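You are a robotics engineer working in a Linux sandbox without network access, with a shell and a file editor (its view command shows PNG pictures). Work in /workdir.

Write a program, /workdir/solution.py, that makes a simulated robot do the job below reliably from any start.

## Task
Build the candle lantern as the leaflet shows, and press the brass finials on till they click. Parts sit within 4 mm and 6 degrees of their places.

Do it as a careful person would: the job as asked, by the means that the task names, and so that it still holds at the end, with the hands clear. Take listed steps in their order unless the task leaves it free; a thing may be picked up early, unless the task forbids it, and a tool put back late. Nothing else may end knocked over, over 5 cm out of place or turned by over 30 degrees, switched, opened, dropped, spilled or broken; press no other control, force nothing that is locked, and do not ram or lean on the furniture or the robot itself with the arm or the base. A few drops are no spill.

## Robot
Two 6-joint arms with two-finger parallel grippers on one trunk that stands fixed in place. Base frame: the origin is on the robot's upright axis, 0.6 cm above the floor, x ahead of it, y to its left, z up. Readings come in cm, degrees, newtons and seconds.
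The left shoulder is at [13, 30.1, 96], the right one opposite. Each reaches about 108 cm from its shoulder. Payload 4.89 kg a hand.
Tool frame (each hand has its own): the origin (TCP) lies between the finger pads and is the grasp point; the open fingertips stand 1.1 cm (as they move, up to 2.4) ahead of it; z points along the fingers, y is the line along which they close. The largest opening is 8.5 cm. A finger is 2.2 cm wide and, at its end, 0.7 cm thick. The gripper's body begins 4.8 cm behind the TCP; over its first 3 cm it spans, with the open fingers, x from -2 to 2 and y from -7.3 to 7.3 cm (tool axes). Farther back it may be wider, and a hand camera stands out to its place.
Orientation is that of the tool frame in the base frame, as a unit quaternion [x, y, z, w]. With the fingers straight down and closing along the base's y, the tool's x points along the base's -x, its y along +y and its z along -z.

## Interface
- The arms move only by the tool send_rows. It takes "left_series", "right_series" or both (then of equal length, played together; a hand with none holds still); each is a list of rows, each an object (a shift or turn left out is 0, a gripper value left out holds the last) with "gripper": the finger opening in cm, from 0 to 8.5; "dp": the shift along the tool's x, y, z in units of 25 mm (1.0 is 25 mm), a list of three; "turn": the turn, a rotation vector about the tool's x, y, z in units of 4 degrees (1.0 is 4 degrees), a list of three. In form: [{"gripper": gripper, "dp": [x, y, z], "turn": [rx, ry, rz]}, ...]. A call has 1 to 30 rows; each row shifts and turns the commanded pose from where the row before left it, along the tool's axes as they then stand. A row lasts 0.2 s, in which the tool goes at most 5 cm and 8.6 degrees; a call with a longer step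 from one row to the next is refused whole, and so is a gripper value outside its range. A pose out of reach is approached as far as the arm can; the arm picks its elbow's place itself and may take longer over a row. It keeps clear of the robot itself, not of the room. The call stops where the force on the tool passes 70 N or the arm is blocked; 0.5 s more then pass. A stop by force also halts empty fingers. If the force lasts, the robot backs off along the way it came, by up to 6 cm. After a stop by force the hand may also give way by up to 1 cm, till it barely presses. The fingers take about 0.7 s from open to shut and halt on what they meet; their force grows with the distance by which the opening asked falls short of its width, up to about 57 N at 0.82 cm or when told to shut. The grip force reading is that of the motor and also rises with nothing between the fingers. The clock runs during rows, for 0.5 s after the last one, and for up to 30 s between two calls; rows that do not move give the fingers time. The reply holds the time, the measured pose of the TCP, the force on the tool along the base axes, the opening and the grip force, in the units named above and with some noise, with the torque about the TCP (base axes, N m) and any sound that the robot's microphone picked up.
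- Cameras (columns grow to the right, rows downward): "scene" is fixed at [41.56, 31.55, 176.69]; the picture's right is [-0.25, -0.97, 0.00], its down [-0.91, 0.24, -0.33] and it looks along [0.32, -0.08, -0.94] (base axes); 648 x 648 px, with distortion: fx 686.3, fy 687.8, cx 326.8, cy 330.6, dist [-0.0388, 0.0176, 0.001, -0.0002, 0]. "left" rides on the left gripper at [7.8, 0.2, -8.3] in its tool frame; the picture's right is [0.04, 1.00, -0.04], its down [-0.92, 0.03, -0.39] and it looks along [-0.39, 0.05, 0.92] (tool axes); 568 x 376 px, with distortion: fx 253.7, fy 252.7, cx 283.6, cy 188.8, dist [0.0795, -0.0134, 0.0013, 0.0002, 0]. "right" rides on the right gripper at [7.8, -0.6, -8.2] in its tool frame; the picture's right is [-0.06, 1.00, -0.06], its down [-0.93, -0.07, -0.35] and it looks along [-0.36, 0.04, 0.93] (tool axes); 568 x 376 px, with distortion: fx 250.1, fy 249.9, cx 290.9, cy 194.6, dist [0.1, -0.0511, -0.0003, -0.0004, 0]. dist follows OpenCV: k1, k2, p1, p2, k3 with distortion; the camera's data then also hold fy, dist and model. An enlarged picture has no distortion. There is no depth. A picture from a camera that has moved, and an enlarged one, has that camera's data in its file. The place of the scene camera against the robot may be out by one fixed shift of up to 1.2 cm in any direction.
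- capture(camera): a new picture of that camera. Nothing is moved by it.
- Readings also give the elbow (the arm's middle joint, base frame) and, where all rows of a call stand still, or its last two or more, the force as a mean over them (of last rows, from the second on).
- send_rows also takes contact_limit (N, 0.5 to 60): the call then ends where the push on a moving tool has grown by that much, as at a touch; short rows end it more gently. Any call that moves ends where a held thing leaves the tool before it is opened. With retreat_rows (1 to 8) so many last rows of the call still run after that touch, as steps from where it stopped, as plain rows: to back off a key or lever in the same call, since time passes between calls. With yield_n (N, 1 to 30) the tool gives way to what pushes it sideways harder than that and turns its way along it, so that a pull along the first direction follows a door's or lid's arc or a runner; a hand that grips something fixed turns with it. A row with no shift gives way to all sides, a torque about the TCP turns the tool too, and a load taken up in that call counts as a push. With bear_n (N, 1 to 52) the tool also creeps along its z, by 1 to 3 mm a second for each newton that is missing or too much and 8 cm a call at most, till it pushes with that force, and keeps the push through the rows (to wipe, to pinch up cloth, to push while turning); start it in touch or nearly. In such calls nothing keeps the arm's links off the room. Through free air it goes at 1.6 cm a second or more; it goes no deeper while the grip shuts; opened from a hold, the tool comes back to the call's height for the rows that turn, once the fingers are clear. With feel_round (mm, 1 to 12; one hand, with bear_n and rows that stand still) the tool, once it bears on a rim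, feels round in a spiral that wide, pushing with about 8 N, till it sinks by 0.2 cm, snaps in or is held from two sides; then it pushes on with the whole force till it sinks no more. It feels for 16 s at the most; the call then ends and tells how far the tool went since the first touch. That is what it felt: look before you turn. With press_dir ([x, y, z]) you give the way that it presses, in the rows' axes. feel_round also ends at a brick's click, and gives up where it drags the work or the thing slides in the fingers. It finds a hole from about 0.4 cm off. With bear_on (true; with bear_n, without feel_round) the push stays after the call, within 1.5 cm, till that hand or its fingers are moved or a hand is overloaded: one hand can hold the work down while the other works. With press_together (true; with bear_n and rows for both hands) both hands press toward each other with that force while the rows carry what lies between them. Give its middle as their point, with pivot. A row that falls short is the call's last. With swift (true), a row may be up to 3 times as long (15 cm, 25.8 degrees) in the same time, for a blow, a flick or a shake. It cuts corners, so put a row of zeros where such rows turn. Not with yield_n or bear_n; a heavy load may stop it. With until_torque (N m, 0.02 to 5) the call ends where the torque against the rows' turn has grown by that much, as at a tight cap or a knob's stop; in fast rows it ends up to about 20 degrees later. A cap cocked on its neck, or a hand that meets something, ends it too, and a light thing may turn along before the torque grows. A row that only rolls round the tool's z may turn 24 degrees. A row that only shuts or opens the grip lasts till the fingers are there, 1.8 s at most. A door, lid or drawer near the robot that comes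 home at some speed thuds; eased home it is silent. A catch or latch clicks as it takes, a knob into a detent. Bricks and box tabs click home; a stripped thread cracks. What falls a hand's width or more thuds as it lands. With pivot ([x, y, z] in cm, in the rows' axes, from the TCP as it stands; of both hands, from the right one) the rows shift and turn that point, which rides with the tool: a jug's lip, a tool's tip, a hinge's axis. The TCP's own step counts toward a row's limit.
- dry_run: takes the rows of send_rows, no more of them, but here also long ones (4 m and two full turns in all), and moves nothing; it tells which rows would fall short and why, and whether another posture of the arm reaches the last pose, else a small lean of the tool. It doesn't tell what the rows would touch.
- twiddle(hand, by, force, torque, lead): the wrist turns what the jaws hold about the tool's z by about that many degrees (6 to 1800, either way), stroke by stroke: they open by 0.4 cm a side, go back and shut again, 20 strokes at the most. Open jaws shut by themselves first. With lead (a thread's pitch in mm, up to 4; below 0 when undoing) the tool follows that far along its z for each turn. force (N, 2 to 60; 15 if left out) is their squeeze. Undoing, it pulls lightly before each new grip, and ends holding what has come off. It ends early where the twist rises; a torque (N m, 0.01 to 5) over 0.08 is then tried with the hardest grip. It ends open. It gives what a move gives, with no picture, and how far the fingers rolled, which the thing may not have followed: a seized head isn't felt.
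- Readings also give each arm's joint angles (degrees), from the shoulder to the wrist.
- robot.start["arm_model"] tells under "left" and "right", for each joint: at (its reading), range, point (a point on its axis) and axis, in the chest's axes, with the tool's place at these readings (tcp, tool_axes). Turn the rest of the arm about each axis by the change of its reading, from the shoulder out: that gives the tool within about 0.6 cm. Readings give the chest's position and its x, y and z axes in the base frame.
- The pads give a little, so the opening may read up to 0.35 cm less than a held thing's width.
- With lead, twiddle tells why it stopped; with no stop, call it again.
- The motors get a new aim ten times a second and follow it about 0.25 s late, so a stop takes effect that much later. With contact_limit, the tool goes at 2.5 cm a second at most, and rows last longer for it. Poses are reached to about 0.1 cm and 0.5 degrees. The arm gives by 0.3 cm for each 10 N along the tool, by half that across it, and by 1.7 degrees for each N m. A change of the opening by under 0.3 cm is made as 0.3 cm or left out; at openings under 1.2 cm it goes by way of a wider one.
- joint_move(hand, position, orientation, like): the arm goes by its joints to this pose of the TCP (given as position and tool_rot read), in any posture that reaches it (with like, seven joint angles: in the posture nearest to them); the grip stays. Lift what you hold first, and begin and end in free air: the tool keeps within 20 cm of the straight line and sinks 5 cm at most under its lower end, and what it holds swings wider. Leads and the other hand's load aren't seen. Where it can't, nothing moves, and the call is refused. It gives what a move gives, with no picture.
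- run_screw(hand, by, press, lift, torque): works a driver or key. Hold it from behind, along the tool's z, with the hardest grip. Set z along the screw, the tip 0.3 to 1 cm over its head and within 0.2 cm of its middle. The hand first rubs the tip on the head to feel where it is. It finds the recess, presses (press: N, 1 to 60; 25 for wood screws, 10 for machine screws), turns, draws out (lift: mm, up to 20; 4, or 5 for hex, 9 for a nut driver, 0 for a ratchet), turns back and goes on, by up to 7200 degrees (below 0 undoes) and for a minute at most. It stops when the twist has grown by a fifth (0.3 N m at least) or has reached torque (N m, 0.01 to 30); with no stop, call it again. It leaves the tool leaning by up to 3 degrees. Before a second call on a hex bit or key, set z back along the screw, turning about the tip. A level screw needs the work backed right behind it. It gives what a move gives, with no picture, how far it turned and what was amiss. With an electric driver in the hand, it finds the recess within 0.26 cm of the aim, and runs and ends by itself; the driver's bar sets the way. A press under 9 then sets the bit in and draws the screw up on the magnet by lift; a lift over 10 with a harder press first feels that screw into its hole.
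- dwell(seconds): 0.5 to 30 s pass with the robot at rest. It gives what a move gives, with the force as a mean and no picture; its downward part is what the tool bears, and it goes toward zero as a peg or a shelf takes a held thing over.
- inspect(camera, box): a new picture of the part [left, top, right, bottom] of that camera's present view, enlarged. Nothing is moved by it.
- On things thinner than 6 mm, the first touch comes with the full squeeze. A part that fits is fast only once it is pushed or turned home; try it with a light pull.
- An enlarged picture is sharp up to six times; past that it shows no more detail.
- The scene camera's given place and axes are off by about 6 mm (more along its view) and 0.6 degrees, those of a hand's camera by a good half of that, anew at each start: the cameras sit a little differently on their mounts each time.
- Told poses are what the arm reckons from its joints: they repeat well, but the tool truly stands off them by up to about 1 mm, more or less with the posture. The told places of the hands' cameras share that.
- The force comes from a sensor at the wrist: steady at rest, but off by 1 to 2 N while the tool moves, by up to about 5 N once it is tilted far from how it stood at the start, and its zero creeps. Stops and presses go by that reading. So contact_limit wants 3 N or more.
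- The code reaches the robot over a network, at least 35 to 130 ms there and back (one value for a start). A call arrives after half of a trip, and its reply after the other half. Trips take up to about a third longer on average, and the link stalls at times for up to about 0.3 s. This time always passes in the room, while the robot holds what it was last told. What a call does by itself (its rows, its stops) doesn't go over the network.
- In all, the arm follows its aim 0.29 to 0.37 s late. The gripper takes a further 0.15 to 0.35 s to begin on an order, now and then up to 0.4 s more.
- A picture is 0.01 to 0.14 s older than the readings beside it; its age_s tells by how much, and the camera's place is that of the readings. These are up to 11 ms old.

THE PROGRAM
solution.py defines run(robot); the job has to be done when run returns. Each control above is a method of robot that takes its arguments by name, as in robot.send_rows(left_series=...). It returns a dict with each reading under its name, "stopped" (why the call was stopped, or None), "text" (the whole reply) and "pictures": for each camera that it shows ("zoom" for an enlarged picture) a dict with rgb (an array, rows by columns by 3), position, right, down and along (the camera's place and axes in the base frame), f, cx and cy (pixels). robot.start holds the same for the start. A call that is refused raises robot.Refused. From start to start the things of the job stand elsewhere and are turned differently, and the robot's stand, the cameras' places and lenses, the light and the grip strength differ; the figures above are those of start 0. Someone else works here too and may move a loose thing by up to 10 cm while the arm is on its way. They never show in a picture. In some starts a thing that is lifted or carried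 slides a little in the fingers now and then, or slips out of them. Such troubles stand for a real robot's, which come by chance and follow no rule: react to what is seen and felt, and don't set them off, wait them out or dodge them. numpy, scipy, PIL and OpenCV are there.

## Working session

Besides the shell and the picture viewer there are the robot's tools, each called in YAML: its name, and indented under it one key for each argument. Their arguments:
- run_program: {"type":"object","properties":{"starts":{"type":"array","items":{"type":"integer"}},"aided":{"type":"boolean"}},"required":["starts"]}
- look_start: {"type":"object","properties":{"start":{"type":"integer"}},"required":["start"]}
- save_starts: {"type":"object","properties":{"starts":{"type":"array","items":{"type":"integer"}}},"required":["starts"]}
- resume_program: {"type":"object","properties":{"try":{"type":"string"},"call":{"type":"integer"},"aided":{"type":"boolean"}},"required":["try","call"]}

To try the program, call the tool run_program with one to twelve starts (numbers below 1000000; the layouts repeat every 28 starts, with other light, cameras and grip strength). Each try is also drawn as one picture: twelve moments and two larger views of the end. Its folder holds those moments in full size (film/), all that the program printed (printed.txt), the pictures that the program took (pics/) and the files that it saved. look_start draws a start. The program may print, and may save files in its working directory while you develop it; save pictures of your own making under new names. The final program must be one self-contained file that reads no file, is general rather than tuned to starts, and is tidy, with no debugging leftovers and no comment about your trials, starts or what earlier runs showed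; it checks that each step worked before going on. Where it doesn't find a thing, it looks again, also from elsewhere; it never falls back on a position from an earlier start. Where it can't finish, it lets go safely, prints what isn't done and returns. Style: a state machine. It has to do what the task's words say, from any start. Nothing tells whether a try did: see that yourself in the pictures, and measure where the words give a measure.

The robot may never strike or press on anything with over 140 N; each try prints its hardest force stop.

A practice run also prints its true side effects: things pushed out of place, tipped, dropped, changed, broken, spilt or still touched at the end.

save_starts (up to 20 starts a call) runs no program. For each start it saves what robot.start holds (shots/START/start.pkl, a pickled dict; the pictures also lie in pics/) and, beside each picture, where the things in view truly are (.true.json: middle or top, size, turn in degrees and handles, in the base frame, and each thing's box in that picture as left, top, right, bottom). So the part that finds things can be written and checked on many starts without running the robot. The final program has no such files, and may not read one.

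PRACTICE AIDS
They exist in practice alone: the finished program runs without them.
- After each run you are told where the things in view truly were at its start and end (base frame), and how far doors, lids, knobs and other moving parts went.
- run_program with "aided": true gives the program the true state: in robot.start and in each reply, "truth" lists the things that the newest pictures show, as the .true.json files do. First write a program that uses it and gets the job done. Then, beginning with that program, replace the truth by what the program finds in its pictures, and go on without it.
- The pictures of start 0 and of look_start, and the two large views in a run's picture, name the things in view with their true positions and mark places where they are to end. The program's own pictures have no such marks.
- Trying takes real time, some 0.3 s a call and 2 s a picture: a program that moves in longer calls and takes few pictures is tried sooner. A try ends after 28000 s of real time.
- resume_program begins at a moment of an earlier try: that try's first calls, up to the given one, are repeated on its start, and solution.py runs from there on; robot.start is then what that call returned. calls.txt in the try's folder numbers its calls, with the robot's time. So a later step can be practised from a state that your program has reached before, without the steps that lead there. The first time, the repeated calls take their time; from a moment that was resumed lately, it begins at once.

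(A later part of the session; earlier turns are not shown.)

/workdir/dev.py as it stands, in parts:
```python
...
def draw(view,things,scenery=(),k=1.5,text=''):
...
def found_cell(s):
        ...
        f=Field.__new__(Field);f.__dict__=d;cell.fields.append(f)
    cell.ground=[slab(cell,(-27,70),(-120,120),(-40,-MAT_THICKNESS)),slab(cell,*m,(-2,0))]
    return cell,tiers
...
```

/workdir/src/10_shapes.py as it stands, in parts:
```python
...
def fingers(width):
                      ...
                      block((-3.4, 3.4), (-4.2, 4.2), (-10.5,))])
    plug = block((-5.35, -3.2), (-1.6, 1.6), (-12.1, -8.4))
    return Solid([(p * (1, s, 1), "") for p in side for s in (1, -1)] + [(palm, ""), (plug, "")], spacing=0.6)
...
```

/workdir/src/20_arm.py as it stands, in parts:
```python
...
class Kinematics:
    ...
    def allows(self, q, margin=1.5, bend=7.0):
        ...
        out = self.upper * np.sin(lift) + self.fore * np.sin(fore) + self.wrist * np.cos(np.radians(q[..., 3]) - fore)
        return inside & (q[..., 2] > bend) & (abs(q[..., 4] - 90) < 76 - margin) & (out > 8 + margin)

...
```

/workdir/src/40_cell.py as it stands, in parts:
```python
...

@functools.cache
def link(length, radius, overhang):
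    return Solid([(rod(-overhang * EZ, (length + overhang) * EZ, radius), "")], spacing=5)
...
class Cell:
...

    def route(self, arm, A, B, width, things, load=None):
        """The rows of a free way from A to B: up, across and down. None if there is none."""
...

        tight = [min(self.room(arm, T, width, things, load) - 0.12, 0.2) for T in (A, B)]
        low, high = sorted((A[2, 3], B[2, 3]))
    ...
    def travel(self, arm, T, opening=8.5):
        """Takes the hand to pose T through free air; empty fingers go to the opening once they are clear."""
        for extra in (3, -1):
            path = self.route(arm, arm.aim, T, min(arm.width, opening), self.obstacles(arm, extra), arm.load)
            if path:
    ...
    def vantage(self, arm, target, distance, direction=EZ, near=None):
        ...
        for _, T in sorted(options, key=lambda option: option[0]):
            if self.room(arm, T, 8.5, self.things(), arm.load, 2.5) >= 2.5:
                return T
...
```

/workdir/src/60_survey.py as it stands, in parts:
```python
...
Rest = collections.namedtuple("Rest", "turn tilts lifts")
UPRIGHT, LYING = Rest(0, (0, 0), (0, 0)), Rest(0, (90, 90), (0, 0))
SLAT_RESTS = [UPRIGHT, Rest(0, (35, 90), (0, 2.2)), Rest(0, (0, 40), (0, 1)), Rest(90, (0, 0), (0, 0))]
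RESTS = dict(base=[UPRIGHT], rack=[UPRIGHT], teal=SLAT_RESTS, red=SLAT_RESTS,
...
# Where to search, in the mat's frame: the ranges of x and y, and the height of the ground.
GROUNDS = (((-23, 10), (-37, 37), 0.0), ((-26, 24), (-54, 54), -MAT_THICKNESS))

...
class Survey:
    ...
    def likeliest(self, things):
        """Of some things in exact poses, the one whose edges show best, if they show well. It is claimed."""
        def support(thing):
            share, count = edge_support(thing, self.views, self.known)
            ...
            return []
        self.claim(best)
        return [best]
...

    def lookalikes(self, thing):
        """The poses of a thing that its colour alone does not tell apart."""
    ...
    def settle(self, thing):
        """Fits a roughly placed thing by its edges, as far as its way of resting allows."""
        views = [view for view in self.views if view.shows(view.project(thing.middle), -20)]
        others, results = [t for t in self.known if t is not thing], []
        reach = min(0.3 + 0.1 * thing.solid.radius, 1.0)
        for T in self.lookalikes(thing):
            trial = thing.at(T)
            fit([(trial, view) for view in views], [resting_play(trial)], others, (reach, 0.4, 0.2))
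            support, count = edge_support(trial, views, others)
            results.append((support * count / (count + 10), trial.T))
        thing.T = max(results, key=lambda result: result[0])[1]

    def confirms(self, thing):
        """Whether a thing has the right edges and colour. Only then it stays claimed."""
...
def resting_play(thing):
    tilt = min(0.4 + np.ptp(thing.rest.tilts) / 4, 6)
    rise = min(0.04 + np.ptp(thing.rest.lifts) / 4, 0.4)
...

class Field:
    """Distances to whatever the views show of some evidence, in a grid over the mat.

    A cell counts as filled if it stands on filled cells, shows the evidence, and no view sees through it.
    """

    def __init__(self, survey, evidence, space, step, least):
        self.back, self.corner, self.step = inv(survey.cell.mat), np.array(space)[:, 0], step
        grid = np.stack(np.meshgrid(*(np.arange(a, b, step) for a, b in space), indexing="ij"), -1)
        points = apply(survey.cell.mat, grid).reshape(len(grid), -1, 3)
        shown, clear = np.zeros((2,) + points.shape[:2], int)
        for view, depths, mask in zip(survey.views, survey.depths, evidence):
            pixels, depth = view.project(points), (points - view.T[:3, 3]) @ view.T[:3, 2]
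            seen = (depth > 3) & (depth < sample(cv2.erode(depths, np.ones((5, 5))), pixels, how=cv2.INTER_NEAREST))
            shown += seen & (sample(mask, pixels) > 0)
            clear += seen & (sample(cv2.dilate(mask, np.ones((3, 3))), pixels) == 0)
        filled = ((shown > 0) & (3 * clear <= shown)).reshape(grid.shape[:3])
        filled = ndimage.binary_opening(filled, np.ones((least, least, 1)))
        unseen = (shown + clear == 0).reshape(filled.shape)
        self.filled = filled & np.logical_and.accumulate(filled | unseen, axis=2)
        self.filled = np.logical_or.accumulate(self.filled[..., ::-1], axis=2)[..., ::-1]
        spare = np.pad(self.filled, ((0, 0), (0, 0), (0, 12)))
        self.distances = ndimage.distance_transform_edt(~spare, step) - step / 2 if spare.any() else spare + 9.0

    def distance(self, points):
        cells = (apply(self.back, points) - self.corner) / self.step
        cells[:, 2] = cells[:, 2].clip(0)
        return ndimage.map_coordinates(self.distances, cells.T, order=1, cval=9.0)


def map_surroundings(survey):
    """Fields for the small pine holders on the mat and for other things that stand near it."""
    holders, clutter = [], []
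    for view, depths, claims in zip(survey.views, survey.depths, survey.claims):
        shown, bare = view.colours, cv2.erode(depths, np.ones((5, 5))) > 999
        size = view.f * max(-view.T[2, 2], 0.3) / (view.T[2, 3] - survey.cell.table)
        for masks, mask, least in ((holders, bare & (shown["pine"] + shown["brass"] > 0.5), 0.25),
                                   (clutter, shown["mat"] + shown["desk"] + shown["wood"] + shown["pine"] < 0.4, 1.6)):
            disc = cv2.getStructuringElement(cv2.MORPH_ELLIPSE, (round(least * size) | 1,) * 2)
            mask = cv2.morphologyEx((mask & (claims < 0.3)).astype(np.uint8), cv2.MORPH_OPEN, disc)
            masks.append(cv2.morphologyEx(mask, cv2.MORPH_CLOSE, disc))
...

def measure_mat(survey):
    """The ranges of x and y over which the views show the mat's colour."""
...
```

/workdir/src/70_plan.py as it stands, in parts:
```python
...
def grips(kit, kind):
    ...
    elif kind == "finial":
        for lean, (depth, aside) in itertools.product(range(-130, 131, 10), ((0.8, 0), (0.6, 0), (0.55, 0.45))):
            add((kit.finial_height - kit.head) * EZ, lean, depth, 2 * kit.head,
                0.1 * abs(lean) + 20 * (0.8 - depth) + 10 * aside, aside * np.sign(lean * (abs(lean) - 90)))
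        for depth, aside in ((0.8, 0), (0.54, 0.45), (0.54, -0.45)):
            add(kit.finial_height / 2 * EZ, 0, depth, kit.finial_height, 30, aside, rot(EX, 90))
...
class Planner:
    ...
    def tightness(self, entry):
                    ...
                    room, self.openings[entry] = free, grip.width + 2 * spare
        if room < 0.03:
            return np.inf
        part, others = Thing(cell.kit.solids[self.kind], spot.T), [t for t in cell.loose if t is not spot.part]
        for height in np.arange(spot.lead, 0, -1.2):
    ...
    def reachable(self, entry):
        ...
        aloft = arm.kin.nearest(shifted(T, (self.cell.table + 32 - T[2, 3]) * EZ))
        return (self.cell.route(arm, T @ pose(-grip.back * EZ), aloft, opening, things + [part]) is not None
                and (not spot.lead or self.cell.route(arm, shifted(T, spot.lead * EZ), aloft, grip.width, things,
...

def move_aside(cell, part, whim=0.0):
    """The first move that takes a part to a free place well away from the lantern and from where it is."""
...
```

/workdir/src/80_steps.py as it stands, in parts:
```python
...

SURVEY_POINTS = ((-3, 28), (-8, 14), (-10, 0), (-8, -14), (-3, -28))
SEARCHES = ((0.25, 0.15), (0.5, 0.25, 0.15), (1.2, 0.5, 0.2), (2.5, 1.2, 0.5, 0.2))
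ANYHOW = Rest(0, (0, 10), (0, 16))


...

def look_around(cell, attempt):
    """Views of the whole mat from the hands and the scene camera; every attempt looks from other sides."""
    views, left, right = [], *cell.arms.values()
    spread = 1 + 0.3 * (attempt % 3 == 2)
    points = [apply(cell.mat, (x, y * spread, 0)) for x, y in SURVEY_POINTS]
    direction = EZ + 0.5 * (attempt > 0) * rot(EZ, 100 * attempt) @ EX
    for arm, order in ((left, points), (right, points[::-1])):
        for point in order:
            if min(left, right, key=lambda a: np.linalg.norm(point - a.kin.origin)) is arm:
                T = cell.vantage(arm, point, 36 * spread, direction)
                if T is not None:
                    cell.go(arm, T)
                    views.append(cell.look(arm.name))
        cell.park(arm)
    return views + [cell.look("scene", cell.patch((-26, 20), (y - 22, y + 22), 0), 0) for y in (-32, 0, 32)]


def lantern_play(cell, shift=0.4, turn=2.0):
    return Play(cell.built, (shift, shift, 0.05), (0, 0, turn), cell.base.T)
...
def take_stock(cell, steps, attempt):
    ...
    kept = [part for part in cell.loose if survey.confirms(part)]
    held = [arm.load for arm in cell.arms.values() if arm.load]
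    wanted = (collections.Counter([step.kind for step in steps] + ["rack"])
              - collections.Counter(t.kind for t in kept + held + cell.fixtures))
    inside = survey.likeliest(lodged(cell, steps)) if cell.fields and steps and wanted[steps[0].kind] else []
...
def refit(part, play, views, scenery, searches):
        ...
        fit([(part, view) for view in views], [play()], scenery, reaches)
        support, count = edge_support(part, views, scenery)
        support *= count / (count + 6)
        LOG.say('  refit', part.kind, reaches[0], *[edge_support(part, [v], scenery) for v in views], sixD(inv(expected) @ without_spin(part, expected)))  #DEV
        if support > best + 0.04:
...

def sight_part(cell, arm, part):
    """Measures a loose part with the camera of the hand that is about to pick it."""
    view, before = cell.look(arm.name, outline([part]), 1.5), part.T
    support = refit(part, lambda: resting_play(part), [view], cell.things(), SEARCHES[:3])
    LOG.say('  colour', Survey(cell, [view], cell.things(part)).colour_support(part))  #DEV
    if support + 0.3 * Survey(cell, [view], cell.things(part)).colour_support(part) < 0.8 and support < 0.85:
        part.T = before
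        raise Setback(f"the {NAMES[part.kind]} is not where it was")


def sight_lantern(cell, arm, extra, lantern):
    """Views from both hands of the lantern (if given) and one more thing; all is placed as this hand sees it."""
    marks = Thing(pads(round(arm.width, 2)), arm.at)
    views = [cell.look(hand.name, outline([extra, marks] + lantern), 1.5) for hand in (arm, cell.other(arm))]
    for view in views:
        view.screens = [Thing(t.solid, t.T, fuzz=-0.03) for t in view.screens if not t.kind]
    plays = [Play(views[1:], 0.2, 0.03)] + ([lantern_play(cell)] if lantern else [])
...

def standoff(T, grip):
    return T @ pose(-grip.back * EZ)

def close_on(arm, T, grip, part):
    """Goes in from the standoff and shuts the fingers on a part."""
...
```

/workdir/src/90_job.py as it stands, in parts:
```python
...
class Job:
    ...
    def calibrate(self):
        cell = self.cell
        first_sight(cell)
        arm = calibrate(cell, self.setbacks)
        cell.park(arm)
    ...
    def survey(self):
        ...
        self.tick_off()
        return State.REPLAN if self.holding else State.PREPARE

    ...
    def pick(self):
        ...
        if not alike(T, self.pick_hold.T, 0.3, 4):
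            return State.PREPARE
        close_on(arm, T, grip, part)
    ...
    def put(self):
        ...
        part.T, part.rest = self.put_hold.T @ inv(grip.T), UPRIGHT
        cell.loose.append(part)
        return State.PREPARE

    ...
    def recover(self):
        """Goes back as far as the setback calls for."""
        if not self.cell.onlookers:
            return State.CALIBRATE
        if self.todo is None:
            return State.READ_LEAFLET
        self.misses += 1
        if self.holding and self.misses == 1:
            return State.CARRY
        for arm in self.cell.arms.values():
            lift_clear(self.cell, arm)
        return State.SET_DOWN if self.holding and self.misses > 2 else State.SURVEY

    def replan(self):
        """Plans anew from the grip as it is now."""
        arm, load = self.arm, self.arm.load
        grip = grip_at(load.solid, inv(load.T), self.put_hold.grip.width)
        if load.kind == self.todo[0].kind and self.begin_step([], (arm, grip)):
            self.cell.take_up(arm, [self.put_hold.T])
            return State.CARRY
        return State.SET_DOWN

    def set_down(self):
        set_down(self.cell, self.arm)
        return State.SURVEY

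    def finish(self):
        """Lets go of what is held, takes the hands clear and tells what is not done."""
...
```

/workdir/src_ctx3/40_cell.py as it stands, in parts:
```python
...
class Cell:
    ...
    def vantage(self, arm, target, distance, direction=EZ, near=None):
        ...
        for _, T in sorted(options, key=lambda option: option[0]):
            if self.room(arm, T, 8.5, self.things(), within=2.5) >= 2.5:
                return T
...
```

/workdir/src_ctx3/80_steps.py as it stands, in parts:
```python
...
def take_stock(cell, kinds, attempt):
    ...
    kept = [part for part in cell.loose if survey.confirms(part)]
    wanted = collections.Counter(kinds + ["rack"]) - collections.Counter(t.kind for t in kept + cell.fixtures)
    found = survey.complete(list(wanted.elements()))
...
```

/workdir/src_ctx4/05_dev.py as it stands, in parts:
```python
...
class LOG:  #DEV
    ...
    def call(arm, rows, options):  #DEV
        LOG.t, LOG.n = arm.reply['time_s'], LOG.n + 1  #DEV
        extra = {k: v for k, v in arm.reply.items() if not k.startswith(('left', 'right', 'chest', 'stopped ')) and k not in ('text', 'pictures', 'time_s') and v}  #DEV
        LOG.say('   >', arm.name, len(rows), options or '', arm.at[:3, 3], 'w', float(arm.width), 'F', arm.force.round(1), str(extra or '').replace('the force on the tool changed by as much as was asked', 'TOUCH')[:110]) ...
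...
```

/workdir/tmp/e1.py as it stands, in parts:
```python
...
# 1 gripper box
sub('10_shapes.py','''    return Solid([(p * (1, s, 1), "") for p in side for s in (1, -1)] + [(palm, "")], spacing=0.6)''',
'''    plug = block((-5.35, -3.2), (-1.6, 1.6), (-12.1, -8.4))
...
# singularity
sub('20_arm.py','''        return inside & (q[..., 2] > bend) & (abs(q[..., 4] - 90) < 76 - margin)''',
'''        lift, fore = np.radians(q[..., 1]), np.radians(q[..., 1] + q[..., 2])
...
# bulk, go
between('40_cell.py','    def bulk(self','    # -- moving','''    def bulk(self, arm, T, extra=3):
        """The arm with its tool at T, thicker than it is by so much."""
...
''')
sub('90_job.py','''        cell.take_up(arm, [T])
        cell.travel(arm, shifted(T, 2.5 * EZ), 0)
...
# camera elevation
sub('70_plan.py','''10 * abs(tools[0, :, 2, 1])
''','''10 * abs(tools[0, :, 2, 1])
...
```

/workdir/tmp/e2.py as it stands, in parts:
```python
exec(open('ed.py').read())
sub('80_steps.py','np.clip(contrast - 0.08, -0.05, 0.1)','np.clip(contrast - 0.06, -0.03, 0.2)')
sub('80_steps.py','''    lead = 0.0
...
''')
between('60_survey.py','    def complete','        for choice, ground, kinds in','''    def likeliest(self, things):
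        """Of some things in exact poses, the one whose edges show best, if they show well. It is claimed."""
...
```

View /workdir/tmp/a.png

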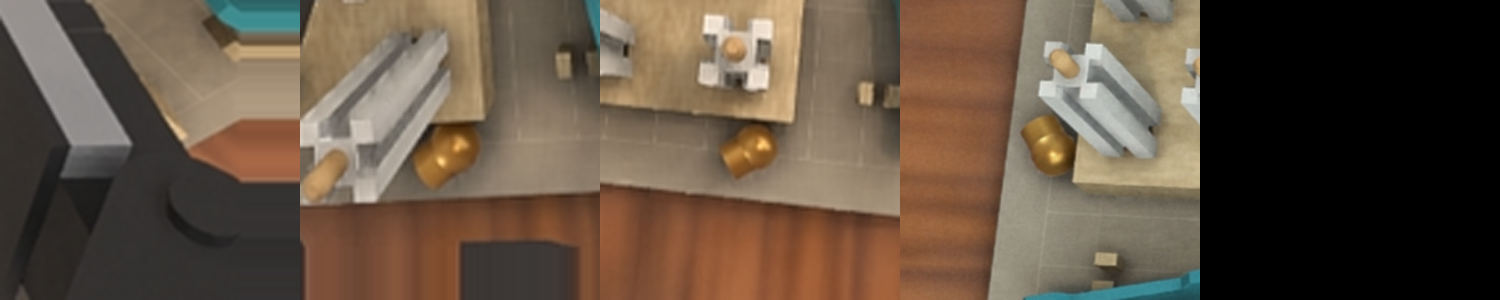

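```bash
cd /workdir && cat > tmp/e3.py <<'E'
exec(open('ed.py').read())
# (a)
sub('20_arm.py','''        return inside & (q[..., 2] > bend) & (abs(q[..., 4] - 90) < 76 - margin) & (out > 8 + margin)''',
'''        folded = 148 + 12 * np.sin(np.radians(q[..., 5] - 57)) ** 2 - 0.5 * (q[..., 3] - 240).clip(0)  # hand meets arm
        return (inside & (q[..., 2] > bend) & (out > 8 + margin)
                & (q[..., 4] > 14 + margin) & (q[..., 4] < folded - 1 - margin / 2))''')
# (b)
sub('10_shapes.py','plug = block((-5.35, -3.2), (-1.6, 1.6), (-12.1, -8.4))','plug = block((-5.8, -3.2), (-2, 2), (-12.5, -8.0))')
# (c)
sub('40_cell.py','def route(self, arm, A, B, width, things, load=None):','def route(self, arm, A, B, width, things, load=None, snug=0.2):')
sub('40_cell.py','things, load) - 0.12, 0.2) for T','things, load) - 0.12, snug) for T')
sub('40_cell.py','''        for extra in (3, -1):
            path = self.route(arm, arm.aim, T, min(arm.width, opening), self.obstacles(arm, extra), arm.load)''','''        for extra, snug in ((3, 0.2), (3, -0.05), (-1, -0.05)):
            path = self.route(arm, arm.aim, T, min(arm.width, opening), self.obstacles(arm, extra), arm.load, snug)''')
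# (g)
between('70_plan.py','        for depth, aside in ((0.8, 0), (0.54, 0.45)','    else:','''        for skew, (depth, aside) in itertools.product(range(-54, 55, 18), ((0.8, 0), (0.54, 0.45), (0.54, -0.45))):
            across, rim = rot(EY, skew) @ EZ, -np.sign(skew) * kit.stem * EX
            crown = (kit.finial_height - kit.head) * EZ + kit.head * across
            add((crown + rim) / 2, 0, depth, (crown - rim) @ across, 30 + 0.5 * abs(skew) + 20 * abs(aside), aside,
                rot(EY, skew) @ rot(EX, 90))
''')
# (d)
between('60_survey.py','class Field','def measure_mat','''class Field:
    """Distances to whatever the views show of some evidence, in a grid over the mat.

    A cell counts as filled if it stands on filled cells, shows the evidence, and no view sees through it.
    Well beside the mat, it needs no evidence.
    """

    BESIDE = 44

    def __init__(self, survey, evidence, space, step, least):
        self.back, self.corner, self.step = inv(survey.cell.mat), np.array(space)[:, 0], step
        grid = np.stack(np.meshgrid(*(np.arange(a, b, step) for a, b in space), indexing="ij"), -1)
        points = apply(survey.cell.mat, grid).reshape(len(grid), -1, 3)
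        shown, clear = np.zeros((2,) + points.shape[:2], int)
        for view, depths, mask in zip(survey.views, survey.depths, evidence):
            pixels, depth = view.project(points), (points - view.T[:3, 3]) @ view.T[:3, 2]
            seen = (depth > 3) & (depth < sample(cv2.erode(depths, np.ones((5, 5))), pixels, how=cv2.INTER_NEAREST))
            shown += seen & (sample(mask, pixels) > 0)
            clear += seen & (sample(cv2.dilate(mask, np.ones((3, 3))), pixels) == 0)
        shown, clear = shown.reshape(grid.shape[:3]), clear.reshape(grid.shape[:3])
        filled = ((shown > 0) | (abs(grid[..., 1]) > self.BESIDE)) & (3 * clear <= shown)
        filled = ndimage.binary_opening(filled, np.ones((least, least, 1)))
        filled &= np.logical_and.accumulate(filled | (shown + clear == 0), axis=2)
        filled = np.pad(np.logical_or.accumulate(filled[..., ::-1], axis=2)[..., ::-1], ((0, 0), (0, 0), (0, 12)))
        self.filled = filled  #DEV
        self.distances = ndimage.distance_transform_edt(~filled, step) - step / 2 if filled.any() else filled + 9.0

    def distance(self, points):
        cells = (apply(self.back, points) - self.corner) / self.step
        cells[:, 2] = cells[:, 2].clip(0)
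        return ndimage.map_coordinates(self.distances, cells.T, order=1, cval=9.0)


def map_surroundings(survey):
    """Fields for the small pine holders on the mat and for other things that stand near it."""
    holders, clutter = [], []
    for view, depths, claims in zip(survey.views, survey.depths, survey.claims):
        shown, bare = view.colours, cv2.erode(depths, np.ones((5, 5))) > 999
        size = view.f * max(-view.T[2, 2], 0.3) / (view.T[2, 3] - survey.cell.table)
        ground = shown["desk"] + shown["wood"]
        for window, depth, _ in view.draw(survey.cell.ground[-1]):
            ground[window] += (shown["mat"] + shown["pine"])[window] * np.isfinite(depth)
        for masks, mask, least in ((holders, bare & (shown["pine"] + shown["brass"] > 0.5), 0.25),
                                   (clutter, ground < 0.4, 1.6)):
            disc = cv2.getStructuringElement(cv2.MORPH_ELLIPSE, (round(least * size) | 1,) * 2)
            mask = cv2.morphologyEx((mask & (claims < 0.3)).astype(np.uint8), cv2.MORPH_OPEN, disc)
            masks.append(cv2.morphologyEx(mask, cv2.MORPH_CLOSE, disc))
    return [Field(survey, holders, ((-23, 10), (-37, 37), (0.3, 1.4)), 0.2, 1),
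            Field(survey, clutter, ((-22, 30), (-76, 76), (0.6, 36)), 0.8, 3)]


''')
between('80_steps.py','def look_around','def lantern_play','''def look_around(cell, attempt):
    """Views of the mat and of what flanks it, from the hands and the scene camera; each attempt from other sides."""
    views, left, right = [], *cell.arms.values()
    direction = EZ + 0.5 * (attempt > 0) * rot(EZ, 100 * attempt) @ EX
    for arm, order in ((left, SURVEY_POINTS), (right, SURVEY_POINTS[::-1])):
        for x, y in order:
            point, flank = apply(cell.mat, (x, y, 0)), abs(y) > Field.BESIDE
            if min(left, right, key=lambda a: np.linalg.norm(point - a.kin.origin)) is arm:
                T = cell.vantage(arm, point, 46 if flank or attempt % 3 == 2 else 36,
                                 EZ - 0.6 * np.sign(y) * cell.mat[:3, 1] if flank else direction)
                if T is not None:
                    cell.go(arm, T)
                    views.append(cell.look(arm.name))
        cell.park(arm)
    return views + [cell.look("scene", cell.patch((-26, 20), (y - 22, y + 22), 0), 0) for y in (-32, 0, 32)]


''')
sub('80_steps.py','SURVEY_POINTS = ((-3, 28), (-8, 14), (-10, 0), (-8, -14), (-3, -28))','SURVEY_POINTS = ((-4, 52), (-3, 28), (-8, 14), (-10, 0), (-8, -14), (-3, -28), (-4, -52))')
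# (f),(h)
sub('80_steps.py','ANYHOW = Rest(0, (0, 10), (0, 16))\n','')
sub('60_survey.py','UPRIGHT, LYING = Rest(0, (0, 0), (0, 0)), Rest(0, (90, 90), (0, 0))','UPRIGHT, LYING, ANYHOW = Rest(0, (0, 0), (0, 0)), Rest(0, (90, 90), (0, 0)), Rest(0, (0, 90), (-MAT_THICKNESS, 16))')
sub('60_survey.py','Rest(90, (0, 0), (0, 0))]','Rest(90, (0, 90), (0, 1))]')
sub('60_survey.py','((-26, 24), (-54, 54), -MAT_THICKNESS))','((-26, 24), (-54, 54), -MAT_THICKNESS), ((-12, 9), (-11, 11), 2.3))')
sub('60_survey.py','''        reach = min(0.3 + 0.1 * thing.solid.radius, 1.0)
        for T in self.lookalikes(thing):
            trial = thing.at(T)
            fit([(trial, view) for view in views], [resting_play(trial)], others, (reach, 0.4, 0.2))
            support, count = edge_support(trial, views, others)
            results.append((support * count / (count + 10), trial.T))
        thing.T = max(results, key=lambda result: result[0])[1]
''','''        reaches = (min(0.3 + 0.1 * thing.solid.radius, 1.0), 0.4, 0.2)

        def fitted(T, rest):
            trial = Thing(thing.solid, T, rest=rest)
            fit([(trial, view) for view in views], [resting_play(trial)], others, reaches)
            support, count = edge_support(trial, views, others)
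            return support * count / (count + 10), trial.T

        support, thing.T = max((fitted(T, thing.rest) for T in self.lookalikes(thing)), key=lambda result: result[0])
        if 0.45 < support < 0.9 and thing.kind not in ("base", "rack"):
            freer, T = fitted(fitted(thing.T, ANYHOW)[1], ANYHOW)
            LOG.say('  freer', thing.kind, support, freer, sixD(inv(thing.T) @ T))  #DEV
            if freer > max(support + 0.06, 0.72):
                thing.T, thing.rest = T, ANYHOW
''')
sub('60_survey.py','others, results = [t for t in self.known if t is not thing], []','others = [t for t in self.known if t is not thing]')
sub('60_survey.py','''by its edges, as far as its way of resting allows."""''','''by its edges; in another way of resting only if that fits clearly better."""''')
between('80_steps.py','def sight_part','def sight_lantern','''def sight_part(cell, arm, part):
    """Measures a loose part with the camera of the hand that is about to pick it."""
    view, before, scenery = cell.look(arm.name, outline([part]), 1.5), (part.T, part.rest), cell.things(but=part)
    support = refit(part, lambda: resting_play(part), [view], scenery, SEARCHES[:3])
    if support < 0.8 and part is not cell.base:
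        askew = Thing(part.solid, part.T, part.kind, rest=ANYHOW)
        freer = refit(askew, lambda: Play([askew], 0.5, 14, pose(askew.middle)), [view], scenery, SEARCHES[1:3])
        if freer > support + 0.08:
            support, part.T, part.rest = freer - 0.08, askew.T, ANYHOW
    LOG.say('  colour', Survey(cell, [view], scenery).colour_support(part))  #DEV
    if support < 0.85 and support + 0.3 * Survey(cell, [view], scenery).colour_support(part) < 0.8:
        part.T, part.rest = before
        raise Setback(f"the {NAMES[part.kind]} is not where it was")


''')
E
python3 tmp/e3.py; cat > tmp/a.py <<'E'
from dev import *
r=Run(6);ims=[]
for n,c,V in surveys(r):
    if n<300: continue
    c=r.cell(349);p=c.loose[-1];LOG.lines.clear()
    S=Survey(c,V,c.things());S.settle(p);print(n,p.middle,p.T[:3,2],LOG.lines)
for n in (349,372,392,394):
    c=r.replay(n);p=min(c.loose,key=lambda t:np.linalg.norm(t.middle-(75,49.7,77.5)));LOG.lines.clear()
    try: sight_part(c,c.arms['left'],p)
    except Setback as e: print(e)
    print(n,p.middle,p.T[:3,2],*[l[12:] for l in LOG.lines[3:]],sep='\n  ')
    ims.append(draw(c.seen[0],[p],c.things(),.75))
grid(ims,4)
E
./py tmp/a.py
```

```text
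330 [74.889 49.87  77.292] [-0.176 -0.984  0.042] ['0 0   freer finial 0.82 0.83 [0.07, 0.12, 0.04, 2.58, -2.96, 3.36]']
347 [74.959 49.633 77.38 ] [0.006 0.011 1.   ] ['0 0   freer finial 0.76 0.78 [0.12, 0.03, -0.29, 2.6, -8.03, -6.87]']
370 [74.874 49.615 77.451] [-0.096 -0.019  0.995] ['0 0   freer finial 0.83 0.82 [0.11, 0.0, -0.12, 0.56, -4.86, -3.98]']
390 [74.851 49.618 77.529] [-0.027 -0.049  0.998] ['0 0   freer finial 0.85 0.84 [0.01, -0.02, 0.23, 2.08, -2.88, -4.5]']
349
  [74.984 49.816 77.367]
  [0.013 0.001 1.   ]
  finial 0.5 [0.69, 74.0] [-0.07, 0.19, 0.03, 9.32, 6.18, -0.0]
  finial 1.2 [0.73, 73.0] [-0.07, 0.23, -0.09, 6.21, 7.46, 0.0]
   0.68
372
  [75.    49.763 77.739]
  [0.171 0.387 0.906]
  finial 0.5 [0.83, 72.0] [-0.37, 0.19, -0.21, -15.44, 13.2, 0.0]
  finial 1.2 [0.91, 72.0] [-0.15, -0.44, 0.4, -22.35, 13.99, -0.0]
   0.69
392
  [74.945 49.944 77.563]
  [0.14  0.446 0.884]
  finial 0.5 [0.82, 74.0] [-0.54, -0.1, -0.09, -9.79, 14.6, 0.0]
  finial 1.2 [0.9, 75.0] [-0.33, -0.64, 0.2, -29.22, 8.79, 0.0]
   0.71
394
  [75.347 49.758 77.525]
  [-0.025 -0.018  1.   ]
  finial 0.5 [0.79, 73.0] [-0.43, -0.32, 0.02, -13.16, 21.23, 0.0]
  finial 1.2 [0.79, 73.0] [-0.57, -0.33, 0.21, -12.77, 20.11, 0.0]
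   0.69
```

View /workdir/tmp/a.png

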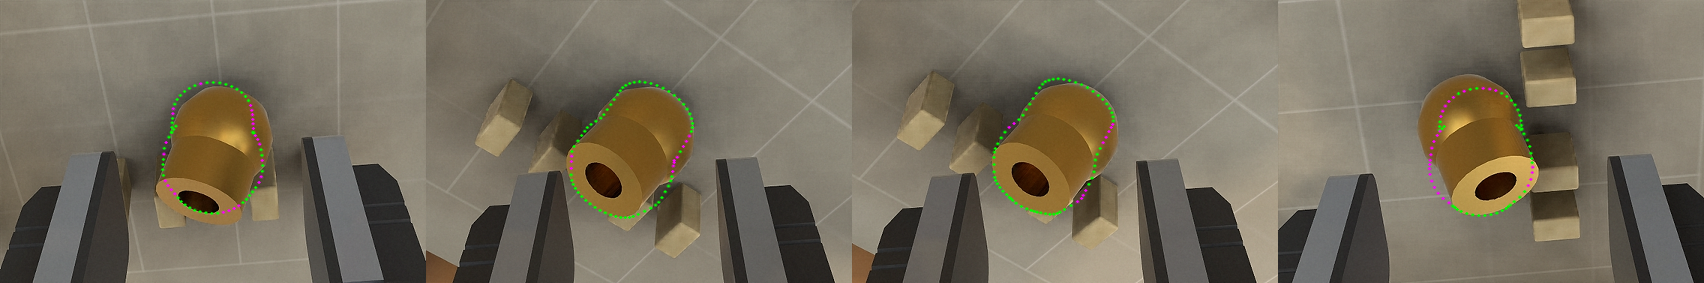

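```bash
cd /workdir && cat > tmp/e4.py <<'E'
exec(open('ed.py').read())
open('src/30_fit.py','a').write('''
def fitness(thing, views, scenery):
    """The support of a thing's edges, counted for less where few of them are visible."""
    support, count = edge_support(thing, views, scenery)
    return support * count / (count + 7)

''')
between('60_survey.py','    def lookalikes','    def confirms','''    def lookalikes(self, thing, rest):
        """The poses of a thing that its colour alone does not tell apart."""
        R, solid = thing.T[:3, :3], thing.solid
        if thing.kind == "finial":
            tilts = (45, 87, 125, 160) if rest is ANYHOW else (87,)
            turns = [R, np.eye(3)] + [rot(EZ, heading(R[:, 2]) + yaw) @ rot(EX, tilt)
                                      for yaw in range(0, 360, 45) for tilt in tilts]
        elif thing.kind in SLATS and np.ptp(rest.tilts):
            turns = [R @ rot(EX, tilt) for tilt in (0, 12, -12, 24, -24)]
        else:
            yaws = dict(top=(0, 90), rack=(0, 90), post=(0, 30, 60) if R[2, 2] > 0.9 else (0, 180))
            turns = [rot(EZ, yaw) @ R for yaw in yaws.get(thing.kind, (0,))]
        for R in turns:
            T = pose(thing.middle - R @ solid.centre, R)
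            lift = apply(T, solid.vertices)[:, 2].min() - self.cell.table
            yield Thing(solid, shifted(T, (np.clip(lift, *rest.lifts) - lift) * EZ), rest=rest)

    def settle(self, thing):
        """Fits a roughly placed thing by its edges, and returns how well. It is askew only if that fits far better."""
        views = [view for view in self.views if view.shows(view.project(thing.middle), -20)]
        others = [t for t in self.known if t is not thing]
        reaches = (min(0.3 + 0.1 * thing.solid.radius, 1.0), 0.4, 0.2)

        def best_of(trials):
            for trial in trials:
                fit([(trial, view) for view in views], [resting_play(trial)], others, reaches)
            return max(((fitness(trial, views, others), trial) for trial in trials), key=lambda result: result[0])

        support, usual = best_of(list(self.lookalikes(thing, thing.rest)))
        thing.T = usual.T
        if 0.45 < support < 0.88 and thing.kind not in ("base", "rack"):
            better, askew = best_of([best_of(list(self.lookalikes(thing, ANYHOW)))[1]])
            LOG.say('  freer', thing.kind, support, better, sixD(inv(thing.T) @ askew.T))  #DEV
            if better > max(support + 0.06, 0.75):
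                support, thing.T, thing.rest = better, askew.T, ANYHOW
        return support

''')
between('60_survey.py','        def support(thing):','        self.claim(best)','''        support = functools.partial(fitness, views=self.views, scenery=self.known)
        things = sorted(things, key=support)[-4:]
        for thing in things:
            fit([(thing, view) for view in self.views], [Play([thing], (0.1, 0.1, 0.4), 2)], self.known, (0.5, 0.2))
        best = max(things, key=support, default=None)
        LOG.say('likeliest', *[(support(t), self.colour_support(t)) for t in things])  #DEV
        if best is None or support(best) < 0.7:
            return []
''')
sub('60_survey.py','tilt = min(0.4 + np.ptp(thing.rest.tilts) / 4, 6)','tilt = min(0.4 + np.ptp(thing.rest.tilts) / 4, 12 if thing.rest is ANYHOW else 6)')
between('80_steps.py','def sight_part','def sight_lantern','''def sight_part(cell, arm, part):
    """Measures a loose part with the camera of the hand that is about to pick it."""
    survey = Survey(cell, [cell.look(arm.name, outline([part]), 1.5)], cell.things(but=part))
    seen, other = part.at(part.T), part.at(part.T)
    support = refit(seen, lambda: resting_play(seen), survey.views, survey.known, SEARCHES[:3])
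    if support < 0.86 and survey.colour_support(seen) > 0 and (better := survey.settle(other) - 0.05) > support:
        support, seen = better, other
    LOG.say('  colour', support, survey.colour_support(seen))  #DEV
    if support < 0.85 and support + 0.3 * survey.colour_support(seen) < 0.8:
        raise Setback(f"the {NAMES[part.kind]} is not where it was")
    part.T, part.rest = without_spin(seen, part.T), seen.rest


''')
sub('80_steps.py','''        support, count = edge_support(part, views, scenery)
        support *= count / (count + 6)
''','''        support = fitness(part, views, scenery)
''')
E
python3 tmp/e4.py; sed -i 's/LOG.lines\[3:\]/LOG.lines[-2:]/' tmp/a.py; time ./py tmp/a.py
```

```text
330 [74.889 49.87  77.292] [-0.176 -0.984  0.042] ['0 0   freer finial 0.83 0.88 [0.37, 1.28, 1.03, 72.75, -13.04, -9.42]']
347 [74.902 49.695 77.482] [-0.334 -0.257 -0.907] ['0 0   freer finial 0.77 0.96 [0.33, 0.36, 2.39, 148.43, 89.13, -36.99]']
370 [74.873 49.612 77.466] [-0.098 -0.009  0.995] ['0 0   freer finial 0.84 0.9 [0.51, 0.38, 2.61, 146.43, -53.27, -21.45]']
390 [74.846 49.614 77.543] [-0.031 -0.043  0.999] ['0 0   freer finial 0.87 0.85 [0.01, -0.01, 0.21, 2.5, -2.6, -5.63]']
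349
  [74.87  49.538 77.619]
  [-0.338 -0.292 -0.894]
  finial 0.72 0.95 [0.12, 1.45, 0.96, 63.57, -21.79, 28.88]
   0.9 0.76
372
  [74.972 49.567 77.594]
  [-0.331 -0.295 -0.896]
  finial 0.83 0.95 [0.5, 1.41, 1.18, 43.44, -67.69, 63.88]
   0.9 0.75
392
  [74.981 49.578 77.598]
  [-0.331 -0.295 -0.896]
  finial 0.81 0.95 [0.54, 1.41, 1.23, 42.9, -69.64, 62.48]
   0.9 0.75
394
  [74.9   49.656 77.602]
  [-0.338 -0.29  -0.895]
  finial 0.83 0.95 [-0.32, 1.41, 1.02, 59.89, 36.07, -31.65]
   0.9 0.74
real	0m25.403s
user	0m24.799s
sys	0m0.499s
```

View /workdir/tmp/a.png

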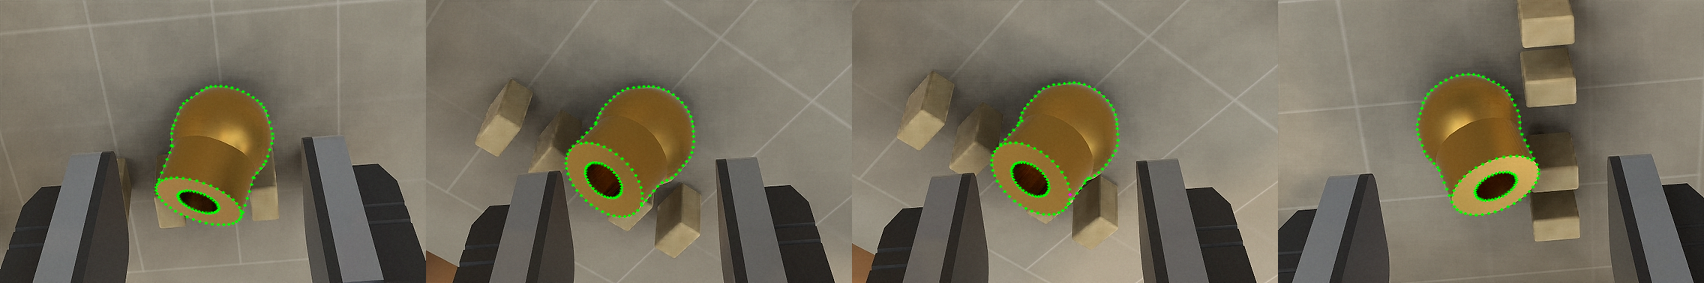

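```bash
cd /workdir && cat > tmp/e5.py <<'E'
exec(open('ed.py').read())
sub('70_plan.py','itertools.product(range(-130, 131, 10), ((0.8, 0), (0.6, 0), (0.55, 0.45)))','itertools.product(range(-150, 151, 10), ((0.8, 0), (0.6, 0), (0.55, 0.45)))')
between('80_steps.py','def standoff','def close_on','')
sub('70_plan.py','''@functools.cache
def grips(''','''def standoff(T, grip, share=1.0):
    return T @ pose(-share * grip.back * EZ)


@functools.cache
def grips(''')
sub('70_plan.py','''        if room < 0.03:
            return np.inf
''','''        for share in (0.5, 1.0):
            room = cell.hand_room(standoff(T, grip, share), self.openings[entry], things, room)
        if room < 0.03 or cell.arm_room(arm, standoff(T, grip), things, 0.3) < 0.2:
            return np.inf
''')
sub('70_plan.py','self.cell.route(arm, T @ pose(-grip.back * EZ), aloft','self.cell.route(arm, standoff(T, grip), aloft')
between('70_plan.py','def move_aside',None,'''def move_aside(cell, part, whim=0.0, held=None):
    """The first move that takes a part to a free place well away from the lantern and from where it is."""
    goals = [spot for spot in resting_spots(cell, part.kind)
             if gap(spot.T, cell.base.T)[0] > 16 and (held or gap(spot.T, part.T)[0] > 4)]
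    starts = [] if held else [spot_of(cell, part)]
    return Planner(cell, part.kind, starts, goals, held, whim).first_move() if goals else None

''')
between('90_job.py','        self.misses += 1','    def set_down(self)','''        self.misses += 1
        if self.holding and self.misses == 1:
            find_lantern(cell, [cell.look(camera, cell.patch((-20, 14), (-20, 20))) for camera in cell.lenses])
            return State.CARRY
        for arm in cell.arms.values():
            lift_clear(cell, arm)
        if self.holding:
            return State.REPLAN if self.misses == 2 else State.SET_DOWN
        return State.SURVEY

    def replan(self):
        """Plans anew from the grip as it is now: to the part's place or, after setbacks, back onto the mat."""
        load = self.arm.load
        held = self.arm, grip_at(load.solid, inv(load.T), self.put_hold.grip.width)
        onward = self.misses < 2 and load.kind == self.todo[0].kind and self.begin_step([], held)
        if onward or self.begin(move_aside(self.cell, load, self.whim, held)):
            self.cell.take_up(self.arm, [self.put_hold.T])
            return State.CARRY
        return State.SET_DOWN

''')
sub('90_job.py','''        if not self.cell.onlookers:
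''','''        cell = self.cell
        if not cell.onlookers:
''')
sub('90_job.py','return State.REPLAN if self.holding else State.PREPARE','return State.PREPARE')
sub('90_job.py','''        cell.loose.append(part)
        return State.PREPARE''','''        cell.loose.append(part)
        return State.SURVEY if self.misses else State.PREPARE''')
sub('80_steps.py','''    held = [arm.load for arm in cell.arms.values() if arm.load]
''','')
sub('80_steps.py','kept + held + cell.fixtures','kept + cell.fixtures')
sub('40_cell.py','self.room(arm, T, 8.5, self.things(), arm.load, 2.5) >= 2.5','self.room(arm, T, 8.5, self.things(), within=2.5) >= 2.5')
sub('05_dev.py',"if not k.startswith(('left', 'right', 'chest', 'stopped '))","if not k.startswith(('left', 'right', 'chest', 'stopped ', 'hardest', 'stops'))")
E
python3 tmp/e5.py; sed -i "s/slab(cell,(-27,70),(-120,120)/slab(cell,*DESK/" dev.py; cat src/*.py > solution.py; python3 tmp/lint.py | grep -v "in top"; cat tmp/det.py; bash tmp/det.sh | cut -c1-200
```

```text
unused globals {'run'}
unused methods []
unused attrs {'filled', 'total', 'way', 'tested'}
long [308, 336, 352, 728, 1043, 1120, 1616, 1713, 2086]
from dev import *
KIND={'grooved post':'post','teal slat':'teal','red slat':'red','pillar candle':'candle','lantern top':'top','brass finial':'finial'}
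WANT=['top','candle','rack']+['post','teal','red','finial']*4
def detect(s):
    cell,V=survey_log(s);cell.random=np.random.default_rng(1)
    L=find_leaflet(cell,V['all'][1:]+V['leaflet']);tiers=read_tiers(L,V['leaflet'])
    views=V['survey']+V['tile'];t0=time.time()
    S=Survey(cell,views,[cell.base,L]);found=S.complete(WANT);S.adjust(found,['scene','right'])
    for f in found: f.dbg=(round(edge_support(f,views,S.known)[0],2),)+f.dbg[1:]
    out=[]
    for t in truth(s):
        c=[f for f in found if f.kind==KIND[t['name']]]
        e=min([np.linalg.norm(f.middle-t['centre']) for f in c]+[99])
        if e>.35: out.append((KIND[t['name']],float(round(e,2)),apply(inv(cell.mat),t['centre']).round().tolist()))
    t1=time.time();F=map_surroundings(S);m=measure_mat(S)
    print(s,tiers[0],'n',len(found),'t',round(t1-t0),round(time.time()-t1),m.ravel(),out,[(f.kind,f.dbg) for f in found if (f.dbg[0]<.72 or f.dbg[2]<.3) and f.kind!='rack'],'rej',dict(collections.Counter(r[0] for r in REJ)),flush=True);REJ.clear()
    pickle.dump(([(f.kind,f.T,tuple(f.rest)) for f in found],L.T,tiers,[f.__dict__ for f in F],m),open(f'tmp/found{s}.pkl','wb'))
for s in (list(map(int,sys.argv[1:])) or SURV): detect(s)
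tiers [ 0.049 -0.088]
0 teal n 19 t 35 1 [-21.    9.5 -34.5  34.5] [] [] rej {}
tiers [ 0.041 -0.077]
1 teal n 19 t 41 1 [-21.5  10.  -35.   35. ] [] [] rej {teal: 8, red: 8}
tiers [ 0.053 -0.098]
2 teal n 19 t 29 1 [-22.  10. -36.  36.] [] [] rej {}
tiers [ 0.052 -0.088]
3 teal n 19 t 45 1 [-21.    9.5 -34.   34. ] [] [] rej {candle: 4}
tiers [ 0.046 -0.077]
4 teal n 19 t 28 1 [-22.  10. -36.  36.] [] [] rej {}
tiers [-0.07   0.059]
5 red n 19 t 26 1 [-21.    9.5 -34.5  34.5] [] [] rej {}
tiers [-0.062  0.056]
6 red n 19 t 33 1 [-21.    9.5 -34.   34. ] [] [] rej {}
tiers [ 0.053 -0.089]
7 teal n 19 t 31 1 [-22.  10. -36.  36.] [] [] rej {}
tiers [ 0.052 -0.086]
8 teal n 19 t 29 1 [-22.  10. -36.  36.] [] [] rej {}
tiers [ 0.046 -0.066]
37 teal n 19 t 46 1 [-22.5  10.5 -36.5  36. ] [] [] rej {}
tiers [ 0.057 -0.089]
10 teal n 19 t 32 1 [-20.5   9.5 -34.   33.5] [] [] rej {}
tiers [-0.068  0.064]
11 red n 19 t 32 1 [-21.    9.5 -34.   34. ] [] [] rej {rack: 1}
tiers [ 0.049 -0.086]
12 teal n 19 t 30 1 [-20.5   9.5 -33.5  33.5] [] [] rej {}
tiers [ 0.049 -0.095]
13 teal n 19 t 36 1 [-22.   10.  -35.5  35.5] [] [] rej {}
tiers [ 0.058 -0.095]
14 teal n 19 t 28 1 [-21.    9.5 -34.5  34.5] [(candle, 1.66, [8.0, 34.0, 4.0])] [(candle, (0.66, 196, 0.3))] rej {rack: 1}
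tiers [ 0.046 -0.087]
15 teal n 19 t 39 1 [-20.5   9.5 -33.5  33.5] [] [] rej {post: 1, candle: 4}
tiers [ 0.038 -0.071]
16 teal n 19 t 38 1 [-21.5  10.  -35.   35. ] [] [] rej {}
tiers [-0.053  0.055]
17 red n 19 t 33 1 [-21.    9.5 -34.5  34.5] [] [] rej {}
tiers [ 0.046 -0.085]
57 teal n 19 t 40 1 [-21.5  10.  -35.   35. ] [] [] rej {rack: 1, teal: 6, red: 10}
```

```bash
cd /workdir && bash tmp/plan.sh
```

```text
0 30 7 t:R1>0L0>0 f:L12>10R20>70
1 59 8 ASIDE-finialL17>0 t:L33>60L72>18 t:FAIL(start) t:(aside-red)L30>30L31>60L72>18 t:(aside-red)R18>15(aside-red)R3>0L22>0L45>45L63>27 r:R30>60L63>27 r:L30>60R63>27 r:L30>60L63>27 r:L37>60R54>36
2 31 7 f:L57>30R20>20 f:R12>10L20>70
3 15 2 c:L15>0L60>30
4 18 2 t:L27>27L0>0 t:L45>45L0>0
5 26 5 f:L43>40R20>70
6 36 6 r:R9>9L0>0 f:L1>0R20>70 f:L13>10R20>70
7 14 3 
8 22 4 
37 23 4 BASE4.2/8L0>0 r:R0>0L0>0
10 20 5 ASIDE-finialL9>10 BASE4.2/8L0>0 f:L30>0L60>30
11 22 4 f:L30>0L20>70
12 31 7 t:(aside-red)R18>18(aside-red)R9>9FAIL(start) f:L0>0R60>30 f:L21>20R60>30 f:FAIL(start)
13 42 8 f:L10>10R20>70 f:L12>10R20>70 f:L15>10L20>70
14 20 3 c:L0>0L70>20
15 21 2 c:L31>60L0>0
16 23 4 BASE4.2/24L8>8 r:R1>0L9>9 f:R41>40R20>70
17 14 2 f:FAIL(start)
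```

```bash
cd /workdir && cat > tmp/e6.py <<'E'
exec(open('ed.py').read())
sub('60_survey.py','''    Well beside the mat, it needs no evidence.
    """

    BESIDE = 44

    def __init__(self, survey, evidence, space, step, least):''','''    Beyond the flank, it needs no evidence.
    """

    def __init__(self, survey, evidence, space, step, least, flank=np.inf):''')
sub('60_survey.py','> self.BESIDE)','> flank)')
sub('60_survey.py','def map_surroundings(survey):','def map_surroundings(survey, flank):')
sub('60_survey.py','(0.6, 36)), 0.8, 3)]','(0.6, 36)), 0.8, 3, flank)]')
sub('80_steps.py','Field.BESIDE','FLANK')
sub('80_steps.py','map_surroundings(survey)','map_surroundings(survey, FLANK + 4 * attempt)')
sub('80_steps.py','SEARCHES = (','FLANK = 44  # farther to the side of the base than this, space that has not been seen counts as taken\nSEARCHES = (')
E
python3 tmp/e6.py; sed -i 's/map_surroundings(S)/map_surroundings(S,99)/' tmp/det.py; cat src/*.py > solution.py; python3 tmp/lint.py | grep -v "in top"
```

```text
unused globals {'run'}
unused methods []
unused attrs {'way', 'total', 'tested', 'filled'}
long [308, 336, 352, 728, 1043, 1120, 1614, 1711, 2085]
```

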